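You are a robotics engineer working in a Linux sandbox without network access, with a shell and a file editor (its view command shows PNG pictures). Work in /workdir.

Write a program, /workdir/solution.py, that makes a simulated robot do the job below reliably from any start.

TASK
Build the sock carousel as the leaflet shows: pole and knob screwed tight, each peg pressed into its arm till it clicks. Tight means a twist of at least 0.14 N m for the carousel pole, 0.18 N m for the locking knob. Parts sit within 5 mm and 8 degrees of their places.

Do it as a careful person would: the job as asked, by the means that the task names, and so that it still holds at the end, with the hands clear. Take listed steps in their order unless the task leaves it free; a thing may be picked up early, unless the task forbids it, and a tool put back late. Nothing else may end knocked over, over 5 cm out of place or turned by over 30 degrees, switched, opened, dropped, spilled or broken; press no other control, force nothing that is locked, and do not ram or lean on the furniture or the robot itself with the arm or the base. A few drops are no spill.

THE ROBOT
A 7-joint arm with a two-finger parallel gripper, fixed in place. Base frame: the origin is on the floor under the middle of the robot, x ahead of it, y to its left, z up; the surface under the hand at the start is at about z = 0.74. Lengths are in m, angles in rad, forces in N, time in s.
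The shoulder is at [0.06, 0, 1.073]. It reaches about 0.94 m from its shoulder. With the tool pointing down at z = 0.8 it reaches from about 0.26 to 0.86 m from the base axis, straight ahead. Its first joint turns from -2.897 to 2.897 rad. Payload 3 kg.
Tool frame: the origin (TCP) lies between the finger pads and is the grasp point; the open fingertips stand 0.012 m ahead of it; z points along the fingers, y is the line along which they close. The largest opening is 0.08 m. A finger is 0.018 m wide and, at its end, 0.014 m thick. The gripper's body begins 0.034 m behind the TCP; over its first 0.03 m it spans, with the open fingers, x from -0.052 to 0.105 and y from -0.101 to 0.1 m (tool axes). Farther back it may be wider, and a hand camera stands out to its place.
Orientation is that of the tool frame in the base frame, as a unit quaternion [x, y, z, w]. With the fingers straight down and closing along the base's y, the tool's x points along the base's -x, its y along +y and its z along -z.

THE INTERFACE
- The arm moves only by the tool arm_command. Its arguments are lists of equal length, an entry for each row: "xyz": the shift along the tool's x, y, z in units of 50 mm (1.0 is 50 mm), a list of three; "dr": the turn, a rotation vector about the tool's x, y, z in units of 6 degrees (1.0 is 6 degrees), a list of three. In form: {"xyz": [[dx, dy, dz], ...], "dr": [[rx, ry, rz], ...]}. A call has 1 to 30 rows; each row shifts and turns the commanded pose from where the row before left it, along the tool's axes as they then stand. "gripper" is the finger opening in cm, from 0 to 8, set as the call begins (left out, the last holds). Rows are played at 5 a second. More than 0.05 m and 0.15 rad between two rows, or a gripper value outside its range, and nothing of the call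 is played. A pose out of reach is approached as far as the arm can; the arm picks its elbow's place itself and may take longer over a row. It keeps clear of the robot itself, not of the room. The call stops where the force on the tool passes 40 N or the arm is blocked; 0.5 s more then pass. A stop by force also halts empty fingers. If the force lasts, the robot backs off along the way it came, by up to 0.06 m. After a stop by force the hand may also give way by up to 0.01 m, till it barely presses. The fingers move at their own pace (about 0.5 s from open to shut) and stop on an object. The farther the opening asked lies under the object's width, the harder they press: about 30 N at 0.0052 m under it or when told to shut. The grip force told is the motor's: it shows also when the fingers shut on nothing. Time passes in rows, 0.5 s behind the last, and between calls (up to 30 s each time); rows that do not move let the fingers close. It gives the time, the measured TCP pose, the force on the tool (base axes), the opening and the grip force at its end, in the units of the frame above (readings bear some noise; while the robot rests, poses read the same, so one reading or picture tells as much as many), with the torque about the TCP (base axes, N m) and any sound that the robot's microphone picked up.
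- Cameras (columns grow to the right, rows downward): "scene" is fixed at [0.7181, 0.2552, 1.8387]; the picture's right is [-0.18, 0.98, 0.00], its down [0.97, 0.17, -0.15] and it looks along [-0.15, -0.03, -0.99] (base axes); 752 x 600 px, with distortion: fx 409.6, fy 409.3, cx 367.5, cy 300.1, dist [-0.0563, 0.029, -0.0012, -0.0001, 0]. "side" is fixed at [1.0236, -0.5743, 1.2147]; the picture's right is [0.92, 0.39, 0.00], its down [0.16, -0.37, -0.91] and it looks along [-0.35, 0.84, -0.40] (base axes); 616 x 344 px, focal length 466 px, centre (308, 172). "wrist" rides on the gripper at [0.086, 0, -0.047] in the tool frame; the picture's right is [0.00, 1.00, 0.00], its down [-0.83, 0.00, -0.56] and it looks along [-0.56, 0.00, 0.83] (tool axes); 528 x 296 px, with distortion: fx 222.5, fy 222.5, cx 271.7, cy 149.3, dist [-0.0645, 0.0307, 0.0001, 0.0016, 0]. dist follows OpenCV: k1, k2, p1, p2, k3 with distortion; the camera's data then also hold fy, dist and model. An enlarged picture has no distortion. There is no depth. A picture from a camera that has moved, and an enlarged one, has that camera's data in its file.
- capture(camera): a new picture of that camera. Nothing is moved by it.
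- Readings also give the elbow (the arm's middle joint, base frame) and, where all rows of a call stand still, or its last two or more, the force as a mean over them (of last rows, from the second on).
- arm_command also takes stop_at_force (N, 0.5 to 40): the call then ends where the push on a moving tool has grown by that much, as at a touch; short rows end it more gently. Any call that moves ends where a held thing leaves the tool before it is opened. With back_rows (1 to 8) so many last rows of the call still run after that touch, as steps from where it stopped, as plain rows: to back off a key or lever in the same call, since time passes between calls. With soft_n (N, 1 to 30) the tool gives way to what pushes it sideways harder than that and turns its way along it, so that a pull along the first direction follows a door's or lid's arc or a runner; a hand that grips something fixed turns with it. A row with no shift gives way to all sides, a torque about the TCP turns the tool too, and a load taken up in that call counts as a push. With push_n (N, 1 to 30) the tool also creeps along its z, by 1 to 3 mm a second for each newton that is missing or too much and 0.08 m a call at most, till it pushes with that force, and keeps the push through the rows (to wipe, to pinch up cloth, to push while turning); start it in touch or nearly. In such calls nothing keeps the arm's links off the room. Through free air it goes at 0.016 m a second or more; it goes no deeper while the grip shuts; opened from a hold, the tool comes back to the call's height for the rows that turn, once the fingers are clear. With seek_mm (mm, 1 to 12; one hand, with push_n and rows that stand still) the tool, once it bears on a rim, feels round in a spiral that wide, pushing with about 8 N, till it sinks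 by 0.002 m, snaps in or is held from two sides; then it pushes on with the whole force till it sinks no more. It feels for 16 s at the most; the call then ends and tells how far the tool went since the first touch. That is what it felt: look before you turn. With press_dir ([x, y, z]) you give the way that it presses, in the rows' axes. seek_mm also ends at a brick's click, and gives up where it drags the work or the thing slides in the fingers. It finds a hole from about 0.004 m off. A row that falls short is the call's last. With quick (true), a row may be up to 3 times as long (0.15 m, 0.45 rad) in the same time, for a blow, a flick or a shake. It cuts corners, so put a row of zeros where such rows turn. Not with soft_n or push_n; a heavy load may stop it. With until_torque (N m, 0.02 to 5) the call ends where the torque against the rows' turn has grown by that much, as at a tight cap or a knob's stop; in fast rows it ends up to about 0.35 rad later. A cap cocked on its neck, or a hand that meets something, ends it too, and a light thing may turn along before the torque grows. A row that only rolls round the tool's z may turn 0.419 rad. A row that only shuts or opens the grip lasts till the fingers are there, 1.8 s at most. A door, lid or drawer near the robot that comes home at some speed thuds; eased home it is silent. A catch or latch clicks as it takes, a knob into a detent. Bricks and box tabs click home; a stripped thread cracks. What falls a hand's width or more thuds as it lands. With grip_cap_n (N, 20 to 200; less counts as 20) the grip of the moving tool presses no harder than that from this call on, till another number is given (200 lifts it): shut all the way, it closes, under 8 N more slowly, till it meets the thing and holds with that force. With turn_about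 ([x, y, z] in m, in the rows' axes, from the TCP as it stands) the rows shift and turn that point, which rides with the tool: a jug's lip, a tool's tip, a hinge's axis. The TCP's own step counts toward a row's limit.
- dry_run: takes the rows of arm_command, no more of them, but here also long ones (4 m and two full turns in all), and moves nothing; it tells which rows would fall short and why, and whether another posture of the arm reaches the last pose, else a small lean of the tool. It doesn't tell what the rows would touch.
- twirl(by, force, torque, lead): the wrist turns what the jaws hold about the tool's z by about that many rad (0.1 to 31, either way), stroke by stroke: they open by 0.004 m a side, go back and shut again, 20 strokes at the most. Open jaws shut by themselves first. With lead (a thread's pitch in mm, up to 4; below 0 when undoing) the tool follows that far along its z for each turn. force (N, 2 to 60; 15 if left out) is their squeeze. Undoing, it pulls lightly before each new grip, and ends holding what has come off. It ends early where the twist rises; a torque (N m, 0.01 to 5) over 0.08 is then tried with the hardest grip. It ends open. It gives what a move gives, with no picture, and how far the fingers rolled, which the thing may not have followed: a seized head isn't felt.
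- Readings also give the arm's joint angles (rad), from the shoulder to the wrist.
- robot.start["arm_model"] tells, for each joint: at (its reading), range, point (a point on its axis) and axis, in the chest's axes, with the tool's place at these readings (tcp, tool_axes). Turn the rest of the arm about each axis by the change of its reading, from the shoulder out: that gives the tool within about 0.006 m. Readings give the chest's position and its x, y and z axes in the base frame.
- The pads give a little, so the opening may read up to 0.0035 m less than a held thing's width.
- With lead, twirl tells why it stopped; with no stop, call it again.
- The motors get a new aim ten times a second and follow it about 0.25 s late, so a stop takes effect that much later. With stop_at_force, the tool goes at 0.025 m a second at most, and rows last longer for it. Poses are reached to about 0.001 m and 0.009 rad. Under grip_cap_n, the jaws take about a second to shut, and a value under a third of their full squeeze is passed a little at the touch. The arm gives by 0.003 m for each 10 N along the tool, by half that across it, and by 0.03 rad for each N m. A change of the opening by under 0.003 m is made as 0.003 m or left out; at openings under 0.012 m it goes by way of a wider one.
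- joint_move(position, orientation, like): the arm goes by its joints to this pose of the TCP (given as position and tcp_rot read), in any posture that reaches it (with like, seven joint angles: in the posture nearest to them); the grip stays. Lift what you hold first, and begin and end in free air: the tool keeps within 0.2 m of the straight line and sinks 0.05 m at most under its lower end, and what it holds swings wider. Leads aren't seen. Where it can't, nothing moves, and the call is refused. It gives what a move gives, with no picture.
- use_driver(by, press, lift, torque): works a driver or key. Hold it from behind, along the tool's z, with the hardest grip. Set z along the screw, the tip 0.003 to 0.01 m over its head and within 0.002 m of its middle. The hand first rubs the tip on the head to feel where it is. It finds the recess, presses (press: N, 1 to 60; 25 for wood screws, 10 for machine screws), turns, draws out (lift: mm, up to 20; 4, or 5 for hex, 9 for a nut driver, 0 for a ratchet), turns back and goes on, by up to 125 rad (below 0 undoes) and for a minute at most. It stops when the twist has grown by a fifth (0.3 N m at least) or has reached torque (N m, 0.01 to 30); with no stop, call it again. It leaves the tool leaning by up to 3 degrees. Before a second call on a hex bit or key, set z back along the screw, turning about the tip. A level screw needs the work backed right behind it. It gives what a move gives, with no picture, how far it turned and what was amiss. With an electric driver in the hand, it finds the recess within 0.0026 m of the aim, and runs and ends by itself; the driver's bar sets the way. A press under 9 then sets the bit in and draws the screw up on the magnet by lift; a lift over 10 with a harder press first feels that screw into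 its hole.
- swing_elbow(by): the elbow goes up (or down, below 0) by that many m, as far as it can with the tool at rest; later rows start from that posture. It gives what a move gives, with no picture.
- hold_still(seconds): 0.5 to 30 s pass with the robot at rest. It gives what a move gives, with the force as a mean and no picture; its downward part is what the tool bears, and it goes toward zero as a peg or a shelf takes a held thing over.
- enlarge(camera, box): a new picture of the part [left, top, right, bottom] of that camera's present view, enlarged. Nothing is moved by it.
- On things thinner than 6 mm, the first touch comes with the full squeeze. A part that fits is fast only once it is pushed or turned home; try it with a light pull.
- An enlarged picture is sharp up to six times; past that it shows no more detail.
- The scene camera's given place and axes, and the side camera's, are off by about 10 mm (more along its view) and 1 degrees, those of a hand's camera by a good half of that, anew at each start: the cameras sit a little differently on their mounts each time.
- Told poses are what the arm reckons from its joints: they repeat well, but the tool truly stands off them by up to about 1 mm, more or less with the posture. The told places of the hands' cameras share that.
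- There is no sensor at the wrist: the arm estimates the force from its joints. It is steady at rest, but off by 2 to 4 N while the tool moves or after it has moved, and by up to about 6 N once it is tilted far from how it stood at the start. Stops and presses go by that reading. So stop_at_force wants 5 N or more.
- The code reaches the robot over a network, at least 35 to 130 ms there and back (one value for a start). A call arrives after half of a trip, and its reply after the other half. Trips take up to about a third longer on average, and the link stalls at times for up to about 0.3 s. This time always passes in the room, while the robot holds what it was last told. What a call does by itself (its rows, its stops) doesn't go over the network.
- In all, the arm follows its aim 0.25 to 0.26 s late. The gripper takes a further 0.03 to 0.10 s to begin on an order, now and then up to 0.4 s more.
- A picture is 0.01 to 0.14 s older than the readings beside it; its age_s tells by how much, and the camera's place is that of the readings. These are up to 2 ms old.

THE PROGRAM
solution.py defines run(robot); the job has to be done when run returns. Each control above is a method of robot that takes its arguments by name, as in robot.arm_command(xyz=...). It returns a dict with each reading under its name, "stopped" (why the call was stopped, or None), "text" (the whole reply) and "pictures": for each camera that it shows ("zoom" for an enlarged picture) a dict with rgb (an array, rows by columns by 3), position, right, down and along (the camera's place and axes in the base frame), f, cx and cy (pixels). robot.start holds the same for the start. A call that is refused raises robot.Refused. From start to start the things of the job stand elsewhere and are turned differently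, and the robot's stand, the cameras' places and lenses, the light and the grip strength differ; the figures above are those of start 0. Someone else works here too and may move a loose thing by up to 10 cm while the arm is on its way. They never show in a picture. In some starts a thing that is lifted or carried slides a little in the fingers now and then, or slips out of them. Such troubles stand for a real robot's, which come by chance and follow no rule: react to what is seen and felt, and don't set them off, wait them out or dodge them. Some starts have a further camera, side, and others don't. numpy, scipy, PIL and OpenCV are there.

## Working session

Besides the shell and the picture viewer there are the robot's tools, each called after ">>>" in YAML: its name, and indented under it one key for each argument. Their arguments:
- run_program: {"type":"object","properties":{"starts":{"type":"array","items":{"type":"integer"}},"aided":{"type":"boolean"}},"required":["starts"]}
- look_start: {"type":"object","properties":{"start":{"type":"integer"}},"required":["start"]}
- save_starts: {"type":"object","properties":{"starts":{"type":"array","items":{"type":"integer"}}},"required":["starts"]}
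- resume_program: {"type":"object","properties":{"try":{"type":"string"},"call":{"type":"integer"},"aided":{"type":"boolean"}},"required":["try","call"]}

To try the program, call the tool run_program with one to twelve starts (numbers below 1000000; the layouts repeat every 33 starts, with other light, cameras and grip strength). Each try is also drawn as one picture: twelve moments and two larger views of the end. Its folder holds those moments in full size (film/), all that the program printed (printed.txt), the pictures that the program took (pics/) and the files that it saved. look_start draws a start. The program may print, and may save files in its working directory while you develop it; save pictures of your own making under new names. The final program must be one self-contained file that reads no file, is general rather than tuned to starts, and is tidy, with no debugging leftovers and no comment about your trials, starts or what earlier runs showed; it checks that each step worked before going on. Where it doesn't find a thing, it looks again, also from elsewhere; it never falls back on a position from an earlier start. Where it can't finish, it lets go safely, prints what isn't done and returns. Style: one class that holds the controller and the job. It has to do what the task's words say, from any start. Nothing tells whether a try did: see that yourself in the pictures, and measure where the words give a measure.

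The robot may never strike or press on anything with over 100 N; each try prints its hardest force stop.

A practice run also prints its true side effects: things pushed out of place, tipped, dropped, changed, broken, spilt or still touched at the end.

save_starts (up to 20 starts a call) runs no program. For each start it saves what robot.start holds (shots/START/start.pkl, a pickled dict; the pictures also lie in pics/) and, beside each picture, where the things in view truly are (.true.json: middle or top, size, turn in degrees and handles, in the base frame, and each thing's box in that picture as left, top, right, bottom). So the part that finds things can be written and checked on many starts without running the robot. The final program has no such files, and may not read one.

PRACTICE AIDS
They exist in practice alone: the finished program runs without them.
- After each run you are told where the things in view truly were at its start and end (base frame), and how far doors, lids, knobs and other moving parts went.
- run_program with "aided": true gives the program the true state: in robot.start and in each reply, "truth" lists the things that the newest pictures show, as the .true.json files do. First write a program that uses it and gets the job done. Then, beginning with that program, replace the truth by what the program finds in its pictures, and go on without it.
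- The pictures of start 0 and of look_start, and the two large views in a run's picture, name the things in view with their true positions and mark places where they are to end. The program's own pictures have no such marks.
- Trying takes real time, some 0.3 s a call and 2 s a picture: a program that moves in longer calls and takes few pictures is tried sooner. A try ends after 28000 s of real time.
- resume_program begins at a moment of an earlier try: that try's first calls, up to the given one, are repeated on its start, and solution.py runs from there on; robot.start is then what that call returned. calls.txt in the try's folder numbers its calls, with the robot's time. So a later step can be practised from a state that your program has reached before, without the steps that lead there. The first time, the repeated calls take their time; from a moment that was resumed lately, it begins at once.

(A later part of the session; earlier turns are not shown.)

```bash
cd /workdir && cat src/40_vision.py src/45_spot.py
```

```text
# ---------------------------------------------------------------- pictures

def make_view(picture):
    """A picture as a pinhole view, with the pose that the robot tells for its camera."""
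    rgb = np.ascontiguousarray(picture['rgb'])
    f, cx, cy = picture['f'], picture['cx'] - 0.5, picture['cy'] - 0.5
    if picture.get('dist') is not None:
        K = np.array([[f, 0, cx], [0, picture.get('fy', f), cy], [0, 0, 1]])
        rgb = cv2.undistort(rgb, K, np.array(picture['dist'], float), None, np.array([[f, 0, cx], [0, f, cy], [0, 0, 1]]))
    u, _, vt = np.linalg.svd(np.array([picture['right'], picture['down'], picture['along']]).T)
    return Record(rgb=rgb, smooth=cv2.GaussianBlur(rgb.astype(np.float32), (0, 0), 0.8), f=f, centre=np.array([cx, cy]),
                  size=np.array(rgb.shape[1::-1]), told=pose(picture['position'], u @ vt))


def pixels(view, points):
    """Where points, given in the camera's axes, show in the picture."""
    return view.f * points[..., :2] / np.maximum(points[..., 2:], 1e-3) + view.centre


def rays(view, where):
    """The directions, in the camera's axes, in which pixels look."""
    xy = (np.asarray(where, float) - view.centre) / view.f
    return np.concatenate([xy, np.ones(xy.shape[:-1] + (1,))], -1)


def sample(image, where):
    where = where.astype(np.float32)
    return cv2.remap(image, where[..., 0], where[..., 1], cv2.INTER_LINEAR, borderMode=cv2.BORDER_REPLICATE)


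def tint(rgb, colour):
    """How strongly colours lean towards pink, blue or green, whatever their brightness."""
    r, g, b = np.moveaxis(np.asarray(rgb, np.float32), -1, 0)
    lean = {'pink': r - g, 'blue': b - r, 'green': g - (r + b) / 2}[colour]
    return lean / (r + g + b + 30)


def first_hit(shape, T, directions):
    """How far along each ray from the origin the shape at pose T is met (infinite for a miss)."""
    eye = inverse(T)[:3, 3]
    directions = directions @ T[:3, :3]
    units = unit(directions)
    nearest = np.full(len(directions), np.inf)
    for piece in shape.pieces:
        near = np.linalg.norm(np.cross(units, piece.middle - eye), axis=1) < piece.radius
        if near.any():
            height = piece.faces[:, :3] @ eye + piece.faces[:, 3]
            rate = directions[near] @ piece.faces[:, :3].T
            t = -height / np.where(np.abs(rate) < 1e-12, 1e-12, rate)
            enter = np.where(rate < 0, t, -np.inf).max(1)
            leave = np.where(rate >= 0, t, np.inf).min(1)
            nearest[near] = np.minimum(nearest[near], np.where((enter < leave) & (leave > 0), enter, np.inf))
    return nearest


def spread_along(edges, view, T, step):
    """Points every step pixels along edges, with the picture's normals to the right of their way."""
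    ends = pixels(view, apply(T, edges))
    way = ends[:, 1] - ends[:, 0]
    lengths = np.minimum(np.linalg.norm(way, axis=1), 3000) + 1e-9
    total = np.cumsum(lengths)
    at = np.arange(step / 2, total[-1], step)
    k = np.searchsorted(total, at)
    part = 1 - (total[k] - at) / lengths[k]
    return edges[k, 0] + part[:, None] * (edges[k, 1] - edges[k, 0]), unit(way[k]) @ np.array([[0, 1], [-1, 0]])


def expected_edges(shape, T, view, others=(), step=5):
    """Points of the shape (at T in the camera's axes) where the picture should show an edge."""
    points, normals, sharp = [np.zeros((0, 3))], [np.zeros((0, 2))], [np.zeros(0, bool)]
    face_on = inverse(T)[2, 3] > shape.corners[:, 2].max() and len(shape.rims)
    if face_on:
        p, n = spread_along(shape.rims, view, T, step)
        free = first_hit(shape, T, apply(T, p)) > 0.985
        points, normals, sharp = [p[free]], [n[free]], [np.ones(free.sum(), bool)]
    if shape.outlined or not face_on:
        for piece in shape.pieces:
            flat = pixels(view, apply(T, piece.corners)).astype(np.float32)
            loop = piece.corners[cv2.convexHull(flat, clockwise=True, returnPoints=False)[:, 0]]
            p, n = spread_along(rim(loop), view, T, step)
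            free = np.isinf(first_hit(shape, T, rays(view, pixels(view, apply(T, p)) + 2 * n)))
            points, normals, sharp = points + [p[free]], normals + [n[free]], sharp + [np.zeros(free.sum(), bool)]
    points, normals, sharp = np.vstack(points), np.vstack(normals), np.concatenate(sharp)
    seen = apply(T, points)
    where = pixels(view, seen)
    keep = np.all((where > 4) & (where < view.size - 5), axis=1) & (seen[:, 2] > 0.02)
    for other, at in others:
        for offset in (-3, 3):
            if keep.any():
                depth = first_hit(other, at, rays(view, where[keep] + offset * normals[keep]))
                alike = other.colour == shape.colour == 'pink'
                keep[keep] = np.isinf(depth) if alike else depth > seen[keep, 2] - 2 * MM
    return points[keep], normals[keep], sharp[keep]


def edge_profiles(view, where, normals, sharp, colour, reach):
    """How much the picture looks like the expected edge at each pixel's step along the normals."""
    steps = np.arange(-reach - 3, reach + 4)
    line = where[:, None] + steps[None, :, None] * normals[:, None]
    along = 1.2 * normals[:, None, ::-1] * (1, -1)
    colours = sum(sample(view.smooth, line + k * along) for k in (-1, 0, 1)) / 3
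    light = colours.mean(-1)
    slope = np.linalg.norm(colours[:, 4:-2] - colours[:, 2:-4], axis=-1)
    wide = np.linalg.norm(colours[:, 6:] - colours[:, :-6], axis=-1)
    strength = np.maximum(slope - 0.3 * wide, 0) / (light[:, 3:-3] + 40)
    strength = strength / (strength + 0.04)
    darker = np.clip(0.3 + 8 * (light[:, :-6] - light[:, 6:]) / (light[:, 3:-3] + 40), 0, 1)
    if colour == 'white':
        gate = np.where(sharp[:, None], np.maximum(darker, 0.4), 1.0)
    elif colour == 'black':
        gate = 1 - darker
    else:
        lean = tint(colours, colour)
        paler = np.clip((lean[:, :-6] - lean[:, 6:]) / 0.08, 0, 1)
        gate = np.where(sharp[:, None], np.maximum(darker, paler), paler)
    inside = np.all((line[:, 3:-3] > 1) & (line[:, 3:-3] < view.size - 2), axis=-1)
    return strength * gate * inside, slope


def nearest_edges(strength, slope, expected, width):
    """For each profile the offset of the best edge near the expected offset, and its strength."""
    reach = strength.shape[1] // 2
    peak = (slope[:, 1:-1] >= slope[:, :-2]) & (slope[:, 1:-1] > slope[:, 2:])
    offsets = np.arange(-reach + 1, reach)
    score = strength[:, 1:-1] * peak * np.exp(-0.5 * ((offsets - expected[:, None]) / width) ** 2)
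    k = score.argmax(1) + 1
    rows = np.arange(len(k))
    a, b, c = slope[rows, k - 1], slope[rows, k], slope[rows, k + 1]
    fine = np.clip(0.5 * (a - c) / np.minimum(a - 2 * b + c, -1e-6), -0.5, 0.5)
    return k - reach + fine, np.where(score.max(1) > 0.02, strength[rows, k], 0)


def align(sightings, place, sigma, reach, start=None):
    """Finds the parameters at which shapes best fit the edges in their views.

    sightings: (shape, view, things that may hide it) each; place(parameters): each shape's pose in its
    camera's axes; sigma: how far each parameter may be from zero; reach: how far edges are sought, in m.
    """
    sigma = np.asarray(sigma, float)
    x = np.zeros(len(sigma)) if start is None else start / sigma
    chance = np.random.default_rng(0)
    result = Record(values=x * sigma, match=0.0, matches=np.zeros(len(sightings)), count=0, error=sigma)
    for level, span in enumerate((reach, reach / 3, 0, 0)):
        poses = place(x * sigma)
        varied = [place((x + 0.01 * e) * sigma) for e in np.eye(len(x))]
        sets = []
        for k, (shape, view, others) in enumerate(sightings):
            points, normals, sharp = expected_edges(shape, poses[k], view, others)
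            if len(points):
                seen = apply(poses[k], points)
                where = pixels(view, seen)
                scale = view.f / np.median(seen[:, 2])
                steps = int(np.clip(span * scale, 0, 120)) + 5
                J = np.stack([((pixels(view, apply(v[k], points)) - where) * normals).sum(1) / 0.01 for v in varied], 1)
                strength, slope = edge_profiles(view, where, normals, sharp, shape.colour, steps)
                sets.append(Record(k=k, J=J, strength=strength, slope=slope, steps=steps,
                                   slack=np.hypot(0.7, 0.12 * MM * scale)))
        if not sets:
            return result
        dx = vote(sets, x, chance) if span else np.zeros(len(x))
        for width in (3, 2, 1.5, 1.5):
            H, g = np.eye(len(x)), -x
            for s in sets:
                offset, s.found = nearest_edges(s.strength, s.slope, s.J @ dx, 1.5 * width * s.slack)
                s.miss = (offset - s.J @ dx) / s.slack
                weight = 0.2 * s.found / (1 + (s.miss / width) ** 2) ** 2 / s.slack ** 2
                H, g = H + s.J.T @ (weight[:, None] * s.J), g + s.J.T @ (weight * offset)
            dx = np.linalg.solve(H, g)
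        x = x + dx
    good = [(np.abs(s.miss) < 2) & (s.found > 0.25) for s in sets]
    for s, hits in zip(sets, good):
        result.matches[s.k] = hits.mean()
    result.values, result.error = x * sigma, np.sqrt(np.diag(np.linalg.inv(H))) * sigma
    result.match, result.count = np.concatenate(good).mean(), sum(map(len, good))
    return result


def vote(sets, x, chance):
    """The step in the parameters that lays the most points on edges, by a narrowing random search."""
    every = max(1, sum(len(s.J) for s in sets) // 300)
    stiffness = np.eye(len(x)) + sum((s.J / s.steps).T @ (s.J / s.steps) for s in sets) * 5 / sum(len(s.J) for s in sets)
    scatter = np.linalg.cholesky(np.linalg.inv(stiffness)).T
    best = np.zeros((1, len(x)))
    for size in (1.0, 0.5, 0.25, 0.12, 0.06):
        trials = np.vstack([best, best[chance.integers(len(best), size=500)]
                            + size * chance.normal(size=(500, len(x))) @ scatter])
        score, count = np.zeros(len(trials)), 0
        for s in sets:
            blur = max(1, int(0.12 * size * s.steps))
            strength = cv2.dilate(s.strength[::every].astype(np.float32), np.ones((1, 2 * blur - 1), np.uint8))
            strength = cv2.blur(strength, (2 * blur + 1, 1))
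            at = np.rint(s.J[::every] @ trials.T).astype(int) + s.steps
            inside = (at >= 0) & (at <= 2 * s.steps)
            score += (np.take_along_axis(strength, np.clip(at, 0, 2 * s.steps), 1) * inside).sum(0)
            count += len(strength)
        best = trials[np.argsort(0.004 * ((x + trials) ** 2).sum(1) - score / count)[:12]]
    return best[0]



# ---------------------------------------------------------------- finding things

def ramp(values, low, high):
    return np.clip((values - low) / (high - low), 0, 1)


def evidence(view, kind, scale):
    """Two maps: how much each pixel looks like that kind of thing (0 to 1), and a tone in which it stands out.

    scale is in pixels a metre.
    """
    def morph(image, operation, width):
        size = int(width * scale) // 2 * 2 + 3
        padded = cv2.copyMakeBorder(image, size, size, size, size, cv2.BORDER_REPLICATE)
        return cv2.morphologyEx(padded, operation, np.ones((size, size), np.uint8))[size:-size, size:-size]

    r, g, b = np.moveaxis(view.smooth, -1, 0)
    total, palest, colour = r + g + b + 30, view.smooth.min(-1), SHAPES[kind].colour
    if colour == 'pink':
        sign = ramp((r - g) / total, 0.09, 0.18) * ramp((b - g) / total, -0.04, 0)
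    elif colour == 'blue':
        sign = ramp((b - r) / total, 0.1, 0.2) * ramp((b - g) / total, 0.02, 0.07)
    elif colour == 'green':
        sign = morph(ramp((g - np.maximum(r, b)) / total, 0.04, 0.09), cv2.MORPH_CLOSE, 0.07)
    else:
        grey, light = ramp(palest / (view.smooth.max(-1) + 1), 0.62, 0.76), np.log(r + palest + 40)
        if kind == 'leaflet':
            grey, light = morph(grey, cv2.MORPH_CLOSE, 0.03), morph(light, cv2.MORPH_CLOSE, 0.03)
        ground = morph(light, cv2.MORPH_OPEN, {'leaflet': 0.45, 'foot': 0.19}.get(kind, 0.04))
        return np.stack([grey * ramp(light - ground, 0.08, 0.2), 5 * light], -1)
    return np.stack([sign, sign], -1)


def make_stance(kind, tilt):
    """A way of resting on the ground, with probe points inside the thing and in pairs across its outline."""
    shape, chance = SHAPES[kind], np.random.default_rng(0)
    rotation = turn(np.array(tilt) * DEG)
    inner = []
    for piece in shape.pieces[:1] if shape.colour == 'green' else shape.pieces:
        points = chance.uniform(piece.corners.min(0), piece.corners.max(0), (200000 if kind == 'leaflet' else 4000, 3))
        inner.append(points[(points @ piece.faces[:, :3].T + piece.faces[:, 3]).max(1) < -1.2 * MM])
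    inner = np.vstack(inner)
    step = max(4 * MM, np.ptp(inner, axis=0).max() / 28)
    inner = inner[np.unique(np.floor(inner / step), axis=0, return_index=True)[1]]
    middle = np.append((inner @ rotation.T).mean(0)[:2], (shape.corners @ rotation.T)[:, 2].min())
    rest = pose(-middle, rotation)
    inner = apply(rest, inner)
    edge = inner[chance.integers(len(inner), size=8000)]
    outward = step * unit(chance.normal(size=(8000, 3)) * (1, 1, 0))
    free = cKDTree(inner[:, :2]).query((edge + 1.6 * outward)[:, :2])[0] > 1.2 * step
    edge, outward = edge[free][:60], outward[free][:60]
    is_round = np.ptp(np.linalg.norm(edge[:, :2], axis=1)) < 15 * MM
    yaws = np.arange(-120, -15, 6) if kind == 'leaflet' else np.arange(0, 360, 360 if is_round else 10)
    return Record(rest=rest, step=step, inner=chance.permutation(inner)[:80], yaws=yaws * DEG,
                  pairs=np.vstack([edge - 0.3 * outward, edge + 1.6 * outward]))


def depth_map(view, bodies):
    """How far the nearest of the bodies (shapes posed in the camera's axes) is at each pixel."""
    width, height = view.size
    directions = rays(view, np.stack(np.meshgrid(np.arange(0, width, 2), np.arange(0, height, 2)), -1).reshape(-1, 2))
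    depth = np.full(len(directions), 9.0)
    for shape, T in bodies:
        depth = np.minimum(depth, first_hit(shape, T, directions))
    depth = cv2.resize(depth.reshape((height + 1) // 2, -1), (int(width), int(height)), interpolation=cv2.INTER_NEAREST)
    return cv2.erode(depth, np.ones((3, 3), np.uint8))


def probe(view, maps, depth, points):
    """The maps' values at points (in the camera's axes), and which of them can be seen at all."""
    where = np.rint(pixels(view, points)).astype(int)
    inside = np.all((where >= 0) & (where < view.size), axis=-1)
    column, row = np.moveaxis(np.clip(where, 0, view.size - 1), -1, 0)
    return maps[row, column], inside & (points[..., 2] < depth[row, column] + 8 * MM)


def likeness(view, camera, maps, depth, stance, places):
    """How well a stance explains the evidence at places (x, y, z, yaw), from 0 to 1."""
    def mean(values, seen):
        return (values * seen).sum(1) / (0.75 * seen.sum(1) + 0.25 * seen.shape[1])

    into = inverse(camera)
    axes = (into[:3, :3] @ about_z(places[:, 3])).transpose(0, 2, 1).astype(np.float32)
    points = np.vstack([stance.inner, stance.pairs]).astype(np.float32) @ axes
    found, seen = probe(view, maps, depth, points + apply(into, places[:, :3])[:, None].astype(np.float32))
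    count = len(stance.inner)
    (inside, outside), visible = np.split(found[:, count:, 1], 2, axis=1), np.logical_and(*np.split(seen[:, count:], 2, axis=1))
    return np.sqrt(mean(found[:, :count, 0], seen[:, :count]) * mean(ramp(inside - outside, 0.15, 0.7), visible))


def on_level(view, camera, where, level, ground):
    """The points on the ground under those that show at these pixels and lie at that level."""
    ways = rays(view, where) @ camera[:3, :3].T
    ways = ways[ways[:, 2] < -0.2]
    points = camera[:3, 3] + ways * ((level - camera[2, 3]) / ways[:, 2:])
    points[:, 2] = ground(points)
    return points[np.isfinite(points[:, 2])]


def spot(view, camera, maps, depth, stance, ground, count=5):
    """The likeliest poses of a thing in one stance, with their scores; ground gives the height under points."""
    rows, columns = np.nonzero(((maps[..., 0] > 0.5) & (depth > 0))[::2, ::2])
    seeds = on_level(view, camera, np.stack([columns, rows], 1) * 2, TRAY_FLOOR + stance.inner[:, 2].mean(), ground)
    seeds = seeds[np.unique(np.rint(seeds[:, :2] / (1.5 * stance.step)), axis=0, return_index=True)[1]]
    if not len(seeds):
        return []
    chance = np.random.default_rng(0)
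    places = np.vstack([np.column_stack([seeds, bearing(seeds.T) + yaw]) for yaw in stance.yaws])
    scores = np.concatenate([likeness(view, camera, maps, depth, stance, places[k:k + 2000]) for k in range(0, len(places), 2000)])
    found = []
    for _ in range(count):
        best = places[scores.argmax()]
        near = np.linalg.norm(places[:, :2] - best[:2], axis=1) < 5 * stance.step
        scores[near & (np.abs(wrapped(places[:, 3] - best[3])) < 35 * DEG)] = -1
        for size in (2, 1, 0.5):
            trials = best + size * chance.normal(size=(150, 4)) * (stance.step, stance.step, 0, 4 * DEG)
            trials[0] = best
            trials[:, 2] = ground(trials[:, :3])
            trials = trials[np.isfinite(trials[:, 2])]
            trial_scores = likeness(view, camera, maps, depth, stance, trials)
            best = trials[trial_scores.argmax()]
        found.append((trial_scores.max(), pose(best[:3], about_z(best[3])) @ stance.rest))
    return found


def spot_standing_pole(view, camera, depth, ground, count=3):
    """Like spot, but by the outline alone: a standing pole is dim but for its collar."""
    rows, columns = np.nonzero(depth[::2, ::2] > 0)
    seeds = on_level(view, camera, np.stack([columns, rows], 1) * 2, TRAY_FLOOR + 0.12, ground)
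    sides = [(0, side * radius, z) for side in (1, -1) for radius, z in [(11, z) for z in range(20, 100, 12)] + [(6, 140), (6, 155)]]
    outline = np.vstack([circle(16, 121, count=16)[2:-1], sides]) * MM
    outward = 2 * MM * unit(outline * (1, 1, 0))
    into, scores = inverse(camera), [np.zeros(0)]
    for part in np.array_split(seeds, len(seeds) // 4000 + 1):
        axes = (into[:3, :3] @ about_z(bearing((part - camera[:3, 3]).T))).transpose(0, 2, 1)
        (inside, seen), (outside, _) = [probe(view, view.smooth, depth, points @ axes + apply(into, part)[:, None])
                                        for points in (outline - outward, outline + outward)]
        step = (inside - outside) / (inside.mean(-1, keepdims=True) + 30)
        collar, shaft = ramp(step[:, :13].mean(-1), 0.02, 0.12), ramp(np.linalg.norm(step[:, 13:], axis=-1), 0.04, 0.15)
        scores.append(np.sqrt((collar * seen[:, :13]).mean(1) * (shaft * seen[:, 13:]).mean(1)))
    scores, found = np.concatenate(scores), []
    for _ in range(min(count, len(seeds))):
        found.append((scores.max(), pose(seeds[scores.argmax()])))
        scores[np.linalg.norm(seeds - found[-1][1][:3, 3], axis=1) < 0.02] = 0
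    return found


TILTS = {'arm tray': [(0, 0, 0)], 'peg tray': [(0, 0, 0)], 'leaflet': [(0, 0, 0)], 'foot': [(0, 0, 0)],
         'pole': [(0, 88.4, 0)], 'hub': [(0, 0, 0)], 'arm': [(0, 0, 0)], 'knob': [(0, 0, 0)], 'peg': [(0, 82, 0)]}
STANCES = {kind: [make_stance(kind, tilt) for tilt in tilts] for kind, tilts in TILTS.items()}
# What it takes to believe in a thing: its likeness, the share of its edges found, their sum, the share of it in sight.
PROOF = {'arm tray': (0.6, 0.6, 1.45, 0.75), 'peg tray': (0.6, 0.6, 1.45, 0.75), 'leaflet': (0.6, 0.7, 1.5, 0.6),
         'foot': (0.88, 0.7, 1.65, 0.75), 'pole': (0.75, 0.78, 1.65, 0.6), 'hub': (0.5, 0.4, 1.2, 0.5),
         'arm': (0.6, 0.6, 1.45, 0.6), 'knob': (0.5, 0.5, 1.25, 0.4), 'peg': (0.45, 0.5, 1.2, 0.15)}
```

```bash
cd /workdir && cat src/47_hand.py src/50_robot.py src/55_see.py
```

```text
# ---------------------------------------------------------------- the hand and its grasps

# Boxes (x, x, y, y, z, z in mm) in the tool's axes, mirrored in y. Those of the palm carry a small margin.
PALM = np.reshape([(-25, 25, 0, 104, -50, -33.2), (-34, 34, 0, 104, -104, -48), (-54, 0, 0, 20, -88, -38),
                   (0, 108, 0, 26, -104, -33.2), (-50, 50, 0, 50, -240, -104)], (-1, 3, 2)) * MM
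FINGER = np.reshape([(-8.8, 8.8, 0, 14, -6, 12), (-10.5, 10.5, 0, 20, -15, -6), (-10.5, 10.5, 0, 26.5, -34, -15)], (-1, 3, 2)) * MM
RELEASE, RETREAT = 10 * MM, 45 * MM
# Where parts are gripped: the point and the width in mm, and a cost.
SITES = {
    'pole': [((0, 0, 152), 12, 0), ((0, 0, 95), 22, 0.2), ((0, 0, 80), 22, 0.1), ((0, 0, 62), 22, 0.1),
             ((0, 0, 45), 22, 0.4), ((0, 0, 28), 22, 0.8), ((0, 0, 137), 12, 0.6)],
    'hub': [((0, 0, 35), 24, 0), ((0, 0, 17), 64, 0.8)],
    'arm': [((50, 0, 14), 7, 0), ((70, 0, 11), 7, 0.7), ((95, 0, 9), 7, 1.2)],
    'knob': [((0, 0, 19), 38, 0)],
    'peg': [((0, 0, 52), 22, 0), ((0, 0, 37), 15.2, 1.0), ((0, 0, 24), 11, 1.2), ((0, 0, 10), 9, 1.6)],
}


def hand_distance(points, opening, cap):
    """How near points, given in the tool's axes, come to the hand: below zero inside it, and cap at most."""
    points, gap = np.column_stack([points[:, 0], np.abs(points[:, 1]), points[:, 2]]), cap
    for boxes in (*PALM[:, None], FINGER + [[0], [opening / 2], [0]]):
        (x0, y0, z0), (x1, y1, z1) = boxes[..., 0].min(0) - cap, boxes[..., 1].max(0) + cap
        near = points[(points[:, 2] > z0) & (points[:, 2] < z1) & (points[:, 1] < y1) & (points[:, 0] > x0) & (points[:, 0] < x1), None]
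        if len(near):
            beyond = np.maximum(boxes[..., 0] - near, near - boxes[..., 1])
            gap = min(gap, (np.linalg.norm(np.maximum(beyond, 0), axis=2) + np.minimum(beyond.max(2), 0)).min())
    return gap


def hand_corners(opening):
    corners = np.vstack([block(*box) for box in (*PALM, *FINGER + [[0], [opening / 2], [0]])])
    return np.vstack([corners, corners * (1, -1, 1)])


def make_grasps(kind, T):
    """Tool poses that close on a part at pose T, with the part's width, its pose once gripped, and a cost.

    A lying peg may also be taken askew or end to end. Such a rough grasp only serves to move it.
    """
    lying = abs(T[2, 2]) < 0.9
    along = T[:3, 2] if lying and kind != 'arm' else T[:3, 0]
    skews = range(0, 360, 180 if kind == 'arm' or lying and kind == 'pole' else 15)
    slants = np.arange(-67.5, 68, 7.5) if lying else np.arange(-90, 91, 15)
    cloud, rows = apply(T, SHAPES[kind].cloud), []
    for (site, width, cost), skew in itertools.product(SITES[kind], skews):
        point, width, azimuth, gripped = apply(T, np.array(site) * MM), width * MM, bearing(along) + skew * DEG, T
        askew = wrapped(skew, 180) if lying else 0
        if askew:
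            across = (cloud - point) @ about_z(azimuth)
            span = across[np.abs(across[:, 0]) < 10 * MM, 1]
            point, width, cost = point + (span.max() + span.min()) / 2 * heading(azimuth + np.pi / 2), np.ptp(span), cost / 2 + 1 + abs(askew) / 90
            if abs(askew) < 55:
                gripped = pose(point, about_z(askew * DEG)) @ pose(-apply(T, np.array(site) * MM)) @ T
        cost += 8 * np.linalg.norm((point - cloud.mean(0))[:2])
        for lean in (0, -6, 6, -12, 12) if kind == 'arm' else (0, -12, 12) if lying else (0,):
            leaning = turn(lean * DEG * heading(azimuth))
            axes = leaning @ facing_down(azimuth) @ turn(np.outer(slants * DEG, Y))
            if kind == 'arm':
                gripped = pose(point, leaning) @ pose(-point) @ T
            rows += [(pose(point - back * MM * R[:, 2], R), width, gripped, bool(askew), cost + 0.004 * back ** 2 + 0.05 * abs(lean) * (kind == 'arm'))
                     for R in axes for back in (0, 3, 6, 8.5, 10)]
    return Record(**dict(zip(('tools', 'widths', 'gripped', 'rough', 'costs'), map(np.array, zip(*rows)))))


def awkwardness(tools):
    """A cost for tool poses that slant or whose jaws are not level. Infinite if unfit or plainly out of reach."""
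    slant, lean = np.arccos(np.clip(-tools[:, 2, 2], -1, 1)), np.abs(tools[:, 2, 1])
    wrist = tools[:, :3, 3] - 0.207 * tools[:, :3, 2] - SHOULDER
    along = (wrist * tools[:, :3, 2]).sum(1)
    stretch = np.hypot(along, np.linalg.norm(wrist - along[:, None] * tools[:, :3, 2], axis=1) - 0.088)
    return np.where((slant < 95 * DEG) & (lean < 0.35) & (stretch < 0.72), 0.5 * slant ** 2 + 8 * lean ** 2, np.inf)


def tightness(gap):
    return 0.15 * max(0, 5 - gap / MM)


# ---------------------------------------------------------------- the job

FIXTURES = ('peg tray', 'arm tray', 'leaflet', 'foot')
PART_COUNTS = {'pole': 1, 'hub': 1, 'arm': 5, 'knob': 1, 'peg': 5}
SEARCH_ORDER = ('hub', 'knob', 'peg', 'arm', 'pole')
THREAD_PITCH, THREAD_TURNS = 1.25, {'pole': 4, 'knob': 6}
LEAST_GAP = 0.5 * MM
HUB_YAW = 44 * DEG  # from straight away from the robot to a slot
# How each part goes on: onto what, where it is let go in that thing's axes, how far it goes in before that,
# the point of it that goes in first, and in how many turns about its axis it may stand.
JOINS = {kind: Record(base=base, seat=np.array(seat) * MM, depth=depth * MM, nose=np.array(nose) * MM, spins=spins)
         for kind, base, seat, depth, nose, spins in (
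             ('pole', 'foot', (0, 0, 35), 7, (0, 0, 0), 24), ('hub', 'pole', (0, 0, 121.3), 50.7, (0, 0, 0), 5),
             ('arm', 'hub', (0, 0, 5), 22, (20, 0, 0), 1), ('knob', 'hub', (0, 0, 33.5), 17.2, (0, 0, 0), 24),
             ('peg', 'arm', (RING_RADIUS / MM, 0, -22), 32, (0, 0, 0), 24))}


class CarouselBuilder:
    """Drives the robot through the leaflet's steps. A step that goes wrong raises RuntimeError and is tried again."""

    def __init__(self, robot):
        self.robot = robot
        self.things = []
        self.sockets = []
        self.held = None
        self.clicks = 0
        self.searches = 0
        self.last_seen = None
        self.camera_error = np.eye(4)
        self.note(robot.start)
        self.aim = self.tool
        self.wide = make_view(robot.start['pictures']['wrist'])
        self.mount = inverse(self.tool) @ self.wide.told

    # ------------------------------------------------------------ what is known

    def note(self, reply):
        self.reply = reply
        self.tool = pose(reply['position'], Rotation.from_quat(reply['tcp_rot']).as_matrix())
        self.joints = np.array(reply['joint angles'])
        self.clicks += any('snap' in line or 'click' in line for line in reply['text'].splitlines() if 'heard' in line)
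        if self.held:
            self.held.pose = self.tool @ self.held.in_hand
        return reply

    def known(self, kind, attached=None):
        return [thing for thing in self.things if thing.kind == kind and attached in (None, thing.attached)]

    def others(self, *things):
        return [other for other in self.things if not any(other is thing for thing in things)]

    def carousel(self):
        return [thing for thing in self.things if thing.attached]

    def forget(self, thing):
        self.things = self.others(thing)
        self.last_seen = self.middle(thing)

    @staticmethod
    def middle(thing):
        return apply(thing.pose, SHAPES[thing.kind].cloud.mean(0))

    def ground(self, points):
        """The height of the table, a tray's floor or the foot under points; infinite out of the workspace."""
        distance = np.linalg.norm(points[:, :2], axis=1)
        height = np.where((distance > 0.22) & (distance < 1.25), TABLE, np.inf)
        for tray in self.known('arm tray') + self.known('peg tray'):
            inside = np.abs(apply(inverse(tray.pose), points)[:, :2]) < SHAPES[tray.kind].corners.max(0)[:2]
            height[inside.all(1)] = TRAY_FLOOR
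        for foot in self.known('foot'):
            distance = np.linalg.norm(points[:, :2] - foot.pose[:2, 3], axis=1)
            height = np.where(distance < 0.08, TABLE + np.interp(distance, (0.02, 0.08), (0.02, 0.012)), height)
        return height

    def obstacles(self, things=None, around=None):
        """The things' surface points as a search tree; given a point, only those that matter near it."""
        points = np.vstack([np.zeros((1, 3))] + [apply(thing.pose, SHAPES[thing.kind].cloud)
                                                 for thing in (self.things if things is None else things) if thing is not self.held])
        if around is not None:
            points = points[(np.linalg.norm(points - around, axis=1) < 0.28) | (points[:, 2] > TABLE + 0.1) | (points[:, 2] == 0)]
        return cKDTree(points)

    @staticmethod
    def room(tool, opening, obstacles, joints=None, cap=5 * MM):
        """The least gap, up to cap, between the hand (and, given the joints, the arm) and the obstacles."""
        gap = hand_distance((obstacles.data - tool[:3, 3]) @ tool[:3, :3], opening, cap)
        if joints is not None:
            frames = link_frames(joints)
            balls = np.linspace(frames[3][0], frames[5][0], 5)
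            gap = min(gap, obstacles.query(balls)[0].min() - 0.09, balls[:, 2].min() - TABLE - 0.1)
        return gap

    def above_ground(self, tools, points):
        """For each tool pose, the height over the ground of the lowest of the points that ride with it."""
        placed = points @ tools[:, :3, :3].transpose(0, 2, 1) + tools[:, None, :3, 3]
        ground = np.minimum(self.ground(placed.reshape(-1, 3)), TABLE + 0.02).reshape(placed.shape[:2])
        return (placed[..., 2] - ground).min(1)

    # ------------------------------------------------------------ moving

    def command(self, shifts=((0, 0, 0),), turns=((0, 0, 0),), **options):
        reply = self.robot.arm_command(xyz=(np.array(shifts) / 0.05).tolist(), dr=(np.array(turns) / (6 * DEG)).tolist(), **options)
        self.note(reply)
        if reply['stopped'] or 'push_n' in options:
            self.aim = self.tool
        if self.held and reply['opening'] < 2.5 * MM:
            lost, self.held = self.held, None
            self.forget(lost)
            raise RuntimeError(f'the {lost.kind} is not in the fingers')
        return reply

    def follow(self, path, step=0.045, swing=0.14, **options):
        """Plays straight moves through the poses. Returns whether the last was reached without a stop."""
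        shifts, turns, start = [], [], self.aim
        for goal in path:
            shift, spin = goal[:3, 3] - start[:3, 3], turn_between(start, goal)
            count = int(max(np.linalg.norm(shift) / step, np.linalg.norm(spin) / swing)) + 1
            shifts += [shift @ start[:3, :3] @ turn(spin * k / count) / count for k in range(count)]
            turns += [spin / count] * count
            start = goal
        self.aim = start
        for k in range(0, len(shifts), 30):
            if self.command(shifts[k:k + 30], turns[k:k + 30], **options)['stopped']:
                return False
        if np.linalg.norm(self.tool[:3, 3] - start[:3, 3]) > 8 * MM or np.linalg.norm(turn_between(self.tool, start)) > 3 * DEG:
            self.aim = self.tool
            return False
        return True

    def move(self, *path, **options):
        if not self.follow(path, **options):
            raise RuntimeError('the hand was stopped on its way')

    def settle(self, goal):
        """Moves to goal and takes out what the arm's friction leaves of the way."""
        self.move(goal)
        for _ in range(3):
            miss = goal[:3, 3] - self.tool[:3, 3]
            if np.linalg.norm(miss[:2]) < 0.25 * MM:
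                break
            self.move(shifted(self.aim, miss * (1, 1, 0)))

    def grip(self, opening):
        self.command(gripper=100 * min(opening, 0.08))

    def route(self, goal, height):
        """A way to goal that crosses over at no less than height, as tool poses with their postures."""
        ends = [shifted(T, max(0, height - T[2, 3]) * Z) for T in (self.aim, goal)]
        (first, last), costs = best_postures(ends)
        if np.isinf(costs[1]):
            return None
        options = postures(ends[0][None], 200)[0]
        first = options[np.nanargmin(np.nan_to_num(((options - self.joints) ** 2).sum(1), nan=99))]
        if np.isnan(first).any():
            return None
        count = int(np.abs(last - first).max() / 0.06) + 2
        sweep = np.linspace(first, last, count)
        way = [(pose(p, R), q) for p, R, q in zip(*link_frames(sweep)[-1], sweep)]
        rises = [[(shifted(T, lift * Z), None) for lift in np.arange(0, height - T[2, 3], 0.02)] for T in (self.aim, goal)]
        return rises[0] + way + rises[1][::-1] + [(goal, None)]

    def travel(self, goal):
        """Goes to goal by the lowest way that keeps the hand, the arm and what is held clear of everything."""
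        self.raise_elbow()
        obstacles, opening, best = self.obstacles(), self.reply['opening'], None
        load = apply(self.held.in_hand, SHAPES[self.held.kind].cloud[::8]) if self.held else np.zeros((1, 3))
        for height in TABLE + np.array([0, 0.12, 0.18, 0.24, 0.3, 0.36, 0.44]):
            way = self.route(goal, height)
            if way is None:
                continue
            tools = np.array([T for T, _ in way])
            gaps = np.array([min(self.room(T, opening, obstacles, q, 0.03), obstacles.query(apply(T, load))[0].min()) for T, q in way])
            gaps = np.minimum(gaps, self.above_ground(tools, np.vstack([load, hand_corners(opening)])) / 1.5)
            across = np.array([q is not None for _, q in way])
            away = np.linalg.norm(tools[:, None, :3, 3] - tools[[0, -1], :3, 3], axis=2)
            wanted = np.minimum(np.where(across, 0.025, 0.004), (gaps[[0, -1]] - 1.5 * MM + 0.3 * away).min(1))
            lack = (wanted - gaps).max()
            if best is None or lack < best[0]:
                best = lack, tools, across
            if lack <= 0:
                break
        if best is None or best[0] > 15 * MM:
            raise RuntimeError('there is no free way for the hand')
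        _, tools, across = best
        crossing = tools[across]
        if self.follow([crossing[0], *self.thinned(crossing), goal]):
            return
        if self.reply['stopped'] and 'force' in self.reply['stopped']:
            raise RuntimeError('the hand met something')
        self.follow([shifted(self.aim, max(0, TABLE + 0.4 - self.aim[2, 3]) * Z)])
        self.jump(shifted(goal, max(0, TABLE + 0.38 - goal[2, 3]) * Z))
        self.move(goal)

    @staticmethod
    def thinned(path):
        """As few of the poses as keep each step within about one row."""
        kept = [path[0]]
        for here, after in zip(path[1:-1], path[2:]):
            if np.linalg.norm(after[:3, 3] - kept[-1][:3, 3]) > 0.044 or np.linalg.norm(turn_between(kept[-1], after)) > 0.135:
                kept.append(here)
        return kept[1:] + [path[-1]]

    def jump(self, goal):
        joints, cost = best_postures(goal)
        if np.isinf(cost[0]):
            raise RuntimeError('that pose is out of reach')
        self.note(self.robot.joint_move(position=goal[:3, 3].tolist(), like=joints[0].tolist(),
                                        orientation=Rotation.from_matrix(goal[:3, :3]).as_quat().tolist()))
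        self.aim = goal

    def raise_elbow(self):
        """Brings the elbow back up where turning the wrist has swung it out."""
        if abs(self.joints[2] - best_postures(self.aim)[0][0, 2]) > 0.7:
            self.note(self.robot.swing_elbow(by=0.3))

    # ------------------------------------------------------------ seeing

    def look(self, target, half_width):
        """An enlarged picture from the wrist camera that shows about half_width to each side of target."""
        seen, size = apply(inverse(self.tool @ self.mount @ self.camera_error), target), self.wide.size
        half = np.clip(self.wide.f * half_width / max(seen[2], 0.01) * size / size[1], size / 12, size / 2)
        centre = np.clip(pixels(self.wide, seen), half, size - half)
        reply = self.robot.enlarge(camera='wrist', box=[int(edge) for edge in (*(centre - half), *(centre + half))])
        view = make_view(reply['pictures']['zoom'])
        opening = self.reply['opening'] / MM
        view.fingers = make_shape('black', finger_solids(opening, 1) + finger_solids(opening, -1), spacing=50)
        return view

    def camera(self, view):
        return view.told @ self.camera_error

    def bodies(self, view, things):
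        """The fingers and the things as shapes posed in the camera's axes."""
        into = inverse(self.camera(view))
        return [(view.fingers, inverse(self.mount @ self.camera_error))] + [(SHAPES[t.kind], into @ t.pose) for t in things]

    def view_from(self, target, distance, direction=-Z):
        """Takes the camera to where it sees target from about that distance and along about that direction."""
        sight, tools, costs = self.mount[:3, :3] @ unit((0, -0.08, 1)), [], []
        for azimuth, pitch, part in itertools.product(np.arange(0, 360, 20) * DEG, np.arange(-10, 65, 10) * DEG, (1, 0.85, 1.2)):
            axes = facing_down(azimuth, pitch)
            tools.append(pose(target - axes @ (part * distance * sight + self.mount[:3, 3]), axes))
            costs.append(3 * angle_between(axes @ sight, direction) ** 2 + 0.3 * (part != 1)
                         + 0.08 * np.linalg.norm(turn_between(self.aim, tools[-1])) ** 2)
        joints, strains = best_postures(tools, 48)
        costs, obstacles = 2 * strains + costs, self.obstacles()
        costs[self.above_ground(np.array(tools), hand_corners(0.08)) < 0.04] = np.inf
        for k in np.argsort(costs)[:np.isfinite(costs).sum()]:
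            if self.room(tools[k], self.reply['opening'], obstacles, joints[k], 0.03) > 0.02:
                return self.travel(tools[k])
        raise RuntimeError('there is no place to look from')

    def fit(self, things, views, shift, tilt, spin, reach, frame=None):
        """The motion that lays things on their edges: about shift mm, and tilt and spin degrees in frame's axes."""
        frame = pose(self.middle(things[0])) if frame is None else frame
        pairs = list(itertools.product(things, views))
        chains = [(inverse(self.camera(view)), inverse(frame) @ thing.pose) for thing, view in pairs]
        result = align([(SHAPES[thing.kind], view, self.bodies(view, self.others(thing))) for thing, view in pairs],
                       lambda x: [into @ nudged(frame, x) @ rest for into, rest in chains],
                       [*np.broadcast_to(shift, 3) * MM, *np.broadcast_to(tilt, 2) * DEG, spin * DEG], reach * MM)
        result.motion = nudged(frame, result.values) @ inverse(frame)
        return result

    def fit_resting(self, thing, views, slack):
        """Refits a thing that stands or lies somewhere and is known to about slack mm."""
        lying = thing.pose[2, 2] < 0.9
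        if thing.kind in FIXTURES:
            result = self.fit([thing], views, (slack, slack, 0.1), 0.01, 0.01 if thing.kind == 'foot' else 0.4 * slack, 2 * slack)
        elif lying:
            result = self.fit([thing], views, (slack, slack, 3), 3 if thing.kind == 'pole' else 7, 2 * slack, 1.5 * slack)
        else:
            spin = {'hub': 25, 'arm': slack, 'peg': 30}.get(thing.kind, 0.01)
            result = self.fit([thing], views, (slack, slack, 1), 1, spin, 1.5 * slack)
        thing.pose = result.motion @ thing.pose
        if lying and thing.kind in ('pole', 'peg'):
            axis = thing.pose[:3, 2]
            thing.pose = pose(thing.pose[:3, 3], about_z(bearing(axis)) @ turn(angle_between(axis, Z) * Y))
        return result

    def support(self, view, thing, sign, depth):
        """Which share of a thing is in sight, and how much of that has its colour."""
        stance = STANCES[thing.kind][0]
        points = apply(inverse(self.camera(view)) @ thing.pose @ inverse(stance.rest), stance.inner)
        found, seen = probe(view, sign, depth, points)
        return seen.mean(), 1.0 if thing.kind == 'pole' else found[seen, 0].sum() / max(seen.sum(), 1)

    def observe(self, view, kinds=SEARCH_ORDER):
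        """Refits the loose things of these kinds that the view shows, forgets those that are gone and adds new ones."""
        camera = self.camera(view)
        scale = view.f * max(-camera[2, 2], 0.4) / (camera[2, 3] - TABLE)
        signs = {kind: evidence(view, kind, min(scale, 3000)) for kind in kinds}
        sought = [thing for thing in self.things if thing.kind in kinds and not thing.attached and thing is not self.held]
        depth = depth_map(view, self.bodies(view, self.others(*sought)))
        doubtful = []
        for thing in sought:
            trust = self.confirm(view, thing, signs[thing.kind], depth)
            if trust > 0.75:
                depth = self.covered(view, depth, thing)
            else:
                self.things = self.others(thing)
                doubtful.append((trust, thing))
        for kind in kinds:
            while len(self.known(kind)) < PART_COUNTS.get(kind, 1):
                alike = [other for other in kinds if other == kind or 'tray' in kind and 'tray' in other and not self.known(other)]
                thing = self.discover(view, alike, signs, depth)
                if not thing:
                    break
                thing.misses = next((old.misses for _, old in doubtful if old.kind == kind), [])
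                self.things.append(thing)
                depth = self.covered(view, depth, thing)
        for trust, thing in doubtful:
            rivals = self.known(thing.kind)
            if len(rivals) < PART_COUNTS.get(thing.kind, 1) and all(np.linalg.norm(self.middle(t) - self.middle(thing)) > 0.012 for t in rivals):
                if trust > 0.5:
                    self.things.append(thing)
                else:
                    self.forget(thing)

    def confirm(self, view, thing, sign, depth):
        """Refits a thing to a new view, and to its last one too where they agree. Returns the trust in it, 0 to 1."""
        if self.support(view, thing, sign, depth)[0] < 0.4:
            return 1.0
        before = thing.pose
        alone = self.fit_resting(thing, [view], 4)
        if alone.count < 15:
            thing.pose = before
            return 1.0
        single = thing.pose
        if self.fit_resting(thing, [thing.view, view], 2).matches[1] < alone.match - 0.1:
            thing.pose = single
        thing.view = view
        return min(alone.match, 0.3 + 2 * self.support(view, thing, sign, depth)[1])

    def covered(self, view, depth, thing):
        """The depth map with the thing's own pixels set so that they count for nothing else."""
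        own = depth_map(view, self.bodies(view, [thing])[1:])
        return np.where(own < np.minimum(depth + 0.02, 9), 0, depth)

    def discover(self, view, kinds, signs, depth):
        """The thing of one of these kinds that best explains what is left unexplained in the view, if any does."""
        camera, guesses, best = self.camera(view), [], None
        for kind in kinds:
            for stance in STANCES[kind]:
                guesses += [(score, kind, T) for score, T in spot(view, camera, signs[kind], depth, stance, self.ground)]
        if 'pole' in kinds:
            guesses += [(score, 'pole', T) for score, T in spot_standing_pole(view, camera, depth, self.ground)]
        for tray in self.known('peg tray') if 'peg' in kinds else ():
            for x in RACK_HOLES:
                peg = Record(kind='peg', pose=tray.pose @ pose(np.array([x, RACK_LINE, 7]) * MM))
                share, coloured = self.support(view, peg, signs['peg'], depth)
                guesses.append((coloured * (share > 0.15), 'peg', peg.pose))
        guesses.sort(key=lambda guess: -guess[0])
        if guesses and guesses[0][1] == 'peg tray':
            guesses[1] = *guesses[0][:2], guesses[0][2] @ pose(rotation=about_z(np.pi))
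        for score, kind, T in guesses[:5]:
            least_score, least_match, least_merit, least_share = PROOF[kind]
            if score < max(least_score, guesses[0][0] - 0.25):
                break
            thing = Record(kind=kind, pose=T, attached=False, view=view, misses=[])
            result = self.fit_resting(thing, [view], 8 if kind in FIXTURES else 3)
            share, coloured = self.support(view, thing, signs[kind], depth)
            thing.merit = score + result.match
            sound = result.match > least_match and thing.merit > least_merit and share > least_share and coloured > 0.45
            if sound and result.count > 8 and (best is None or thing.merit > best.merit):
                best = thing
        return best

    def survey(self):
        """Finds the trays, the foot and the leaflet, calibrates the camera and looks over the parts."""
        self.things, angle = [], bearing(self.tool[:3, 3])
        self.move(shifted(self.aim, max(0, TABLE + 0.44 - self.aim[2, 3]) * Z))
        for offset in np.array([0, 0, -25, 25, -55, 55]) * DEG:
            for foot in self.known('foot'):
                angle = bearing(foot.pose[:3, 3])
            way = heading(np.clip(angle + offset, -85 * DEG, 85 * DEG))
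            self.view_from(0.72 * way + TABLE * Z, 0.6, unit(0.6 * way - Z))
            self.observe(self.look(0.72 * way + TABLE * Z, 1), [kind for kind in FIXTURES if not self.known(kind)])
            if len(self.things) == len(FIXTURES):
                break
        if not all(self.known(kind) for kind in ('foot', 'peg tray', 'arm tray')):
            raise RuntimeError('the foot and the trays were not all found')
        foot = self.known('foot')[0]
        self.calibrate(foot)
        for thing in self.others(foot):
            self.fit_resting(thing, [thing.view], 6)
        for kind in ('arm tray', 'peg tray'):
            tray = self.known(kind)[0]
            self.view_from(tray.pose[:3, 3], 0.38)
            view = self.look(tray.pose[:3, 3], 0.22)
            self.fit_resting(tray, [view], 4)
            for leaflet in self.known('leaflet'):
                self.fit_resting(leaflet, [leaflet.view, view], 3)
            self.observe(view)
        self.add_to_carousel(foot)

    def calibrate(self, foot):
        """Finds how the wrist camera truly sits, from views of the foot with the hand turned and raised differently."""
        centre, views = foot.pose[:3, 3], []
        for azimuth, height, aside in ((130, 0.19, 0.05), (130, 0.08, 0), (230, 0.08, 0), (230, 0.19, -0.05), (330, 0.19, 0), (330, 0.08, 0)):
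            axes = facing_down(bearing(centre) + azimuth * DEG)
            self.travel(pose(centre + height * Z + aside * axes[:, 1], axes))
            views.append(self.look(centre + 0.025 * Z, 0.48 * height))
        self.camera_error, values = np.eye(4), None
        for count, reach in ((1, 0.025), (6, 0.008), (6, 0.002)):
            result = align([(SHAPES['foot'], view, self.bodies(view, [])) for view in views[:count]],
                           lambda x: [inverse(nudged(view.told, x)) @ pose(centre + (x[6], x[7], 0)) for view in views[:count]],
                           [0.005] * 3 + [0.008] * 3 + [0.01] * 2, reach, values)
            values = result.values
        if result.matches.min() < 0.6:
            raise RuntimeError('the views of the foot do not agree')
        self.camera_error = nudged(np.eye(4), values)
        foot.pose = pose(centre + (values[6], values[7], 0))

    def search(self, kind):
        """Looks from one place after another until a loose part of that kind is known."""
        pegs, arms, foot = (self.known(name)[0].pose for name in ('peg tray', 'arm tray', 'foot'))
        places = [(pegs[:3, 3], unit(pegs[:3, :3] @ way)) for way in ((0, 1, -1.2), (0.6, -0.6, -1), (-0.6, -0.6, -1))]
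        places += [(T[:3, 3], -Z) for T in (arms, foot, pegs)]
        places += [(foot[:3, 3] + 0.3 * heading(angle), -Z) for angle in np.arange(6) * np.pi / 3]
        for _ in range(len(places) + 1):
            if self.known(kind, False):
                return
            if self.last_seen is None:
                target, direction = places[self.searches % len(places)]
                self.searches += 1
            else:
                target, direction = np.append(self.last_seen[:2], TABLE), -Z
            self.grip(0.08)
            try:
                self.view_from(target, 0.36, direction)
                self.observe(self.look(target, 0.24))
            finally:
                self.last_seen = None
        if not self.known(kind, False):
            raise RuntimeError(f'no {kind} is to be seen')
```

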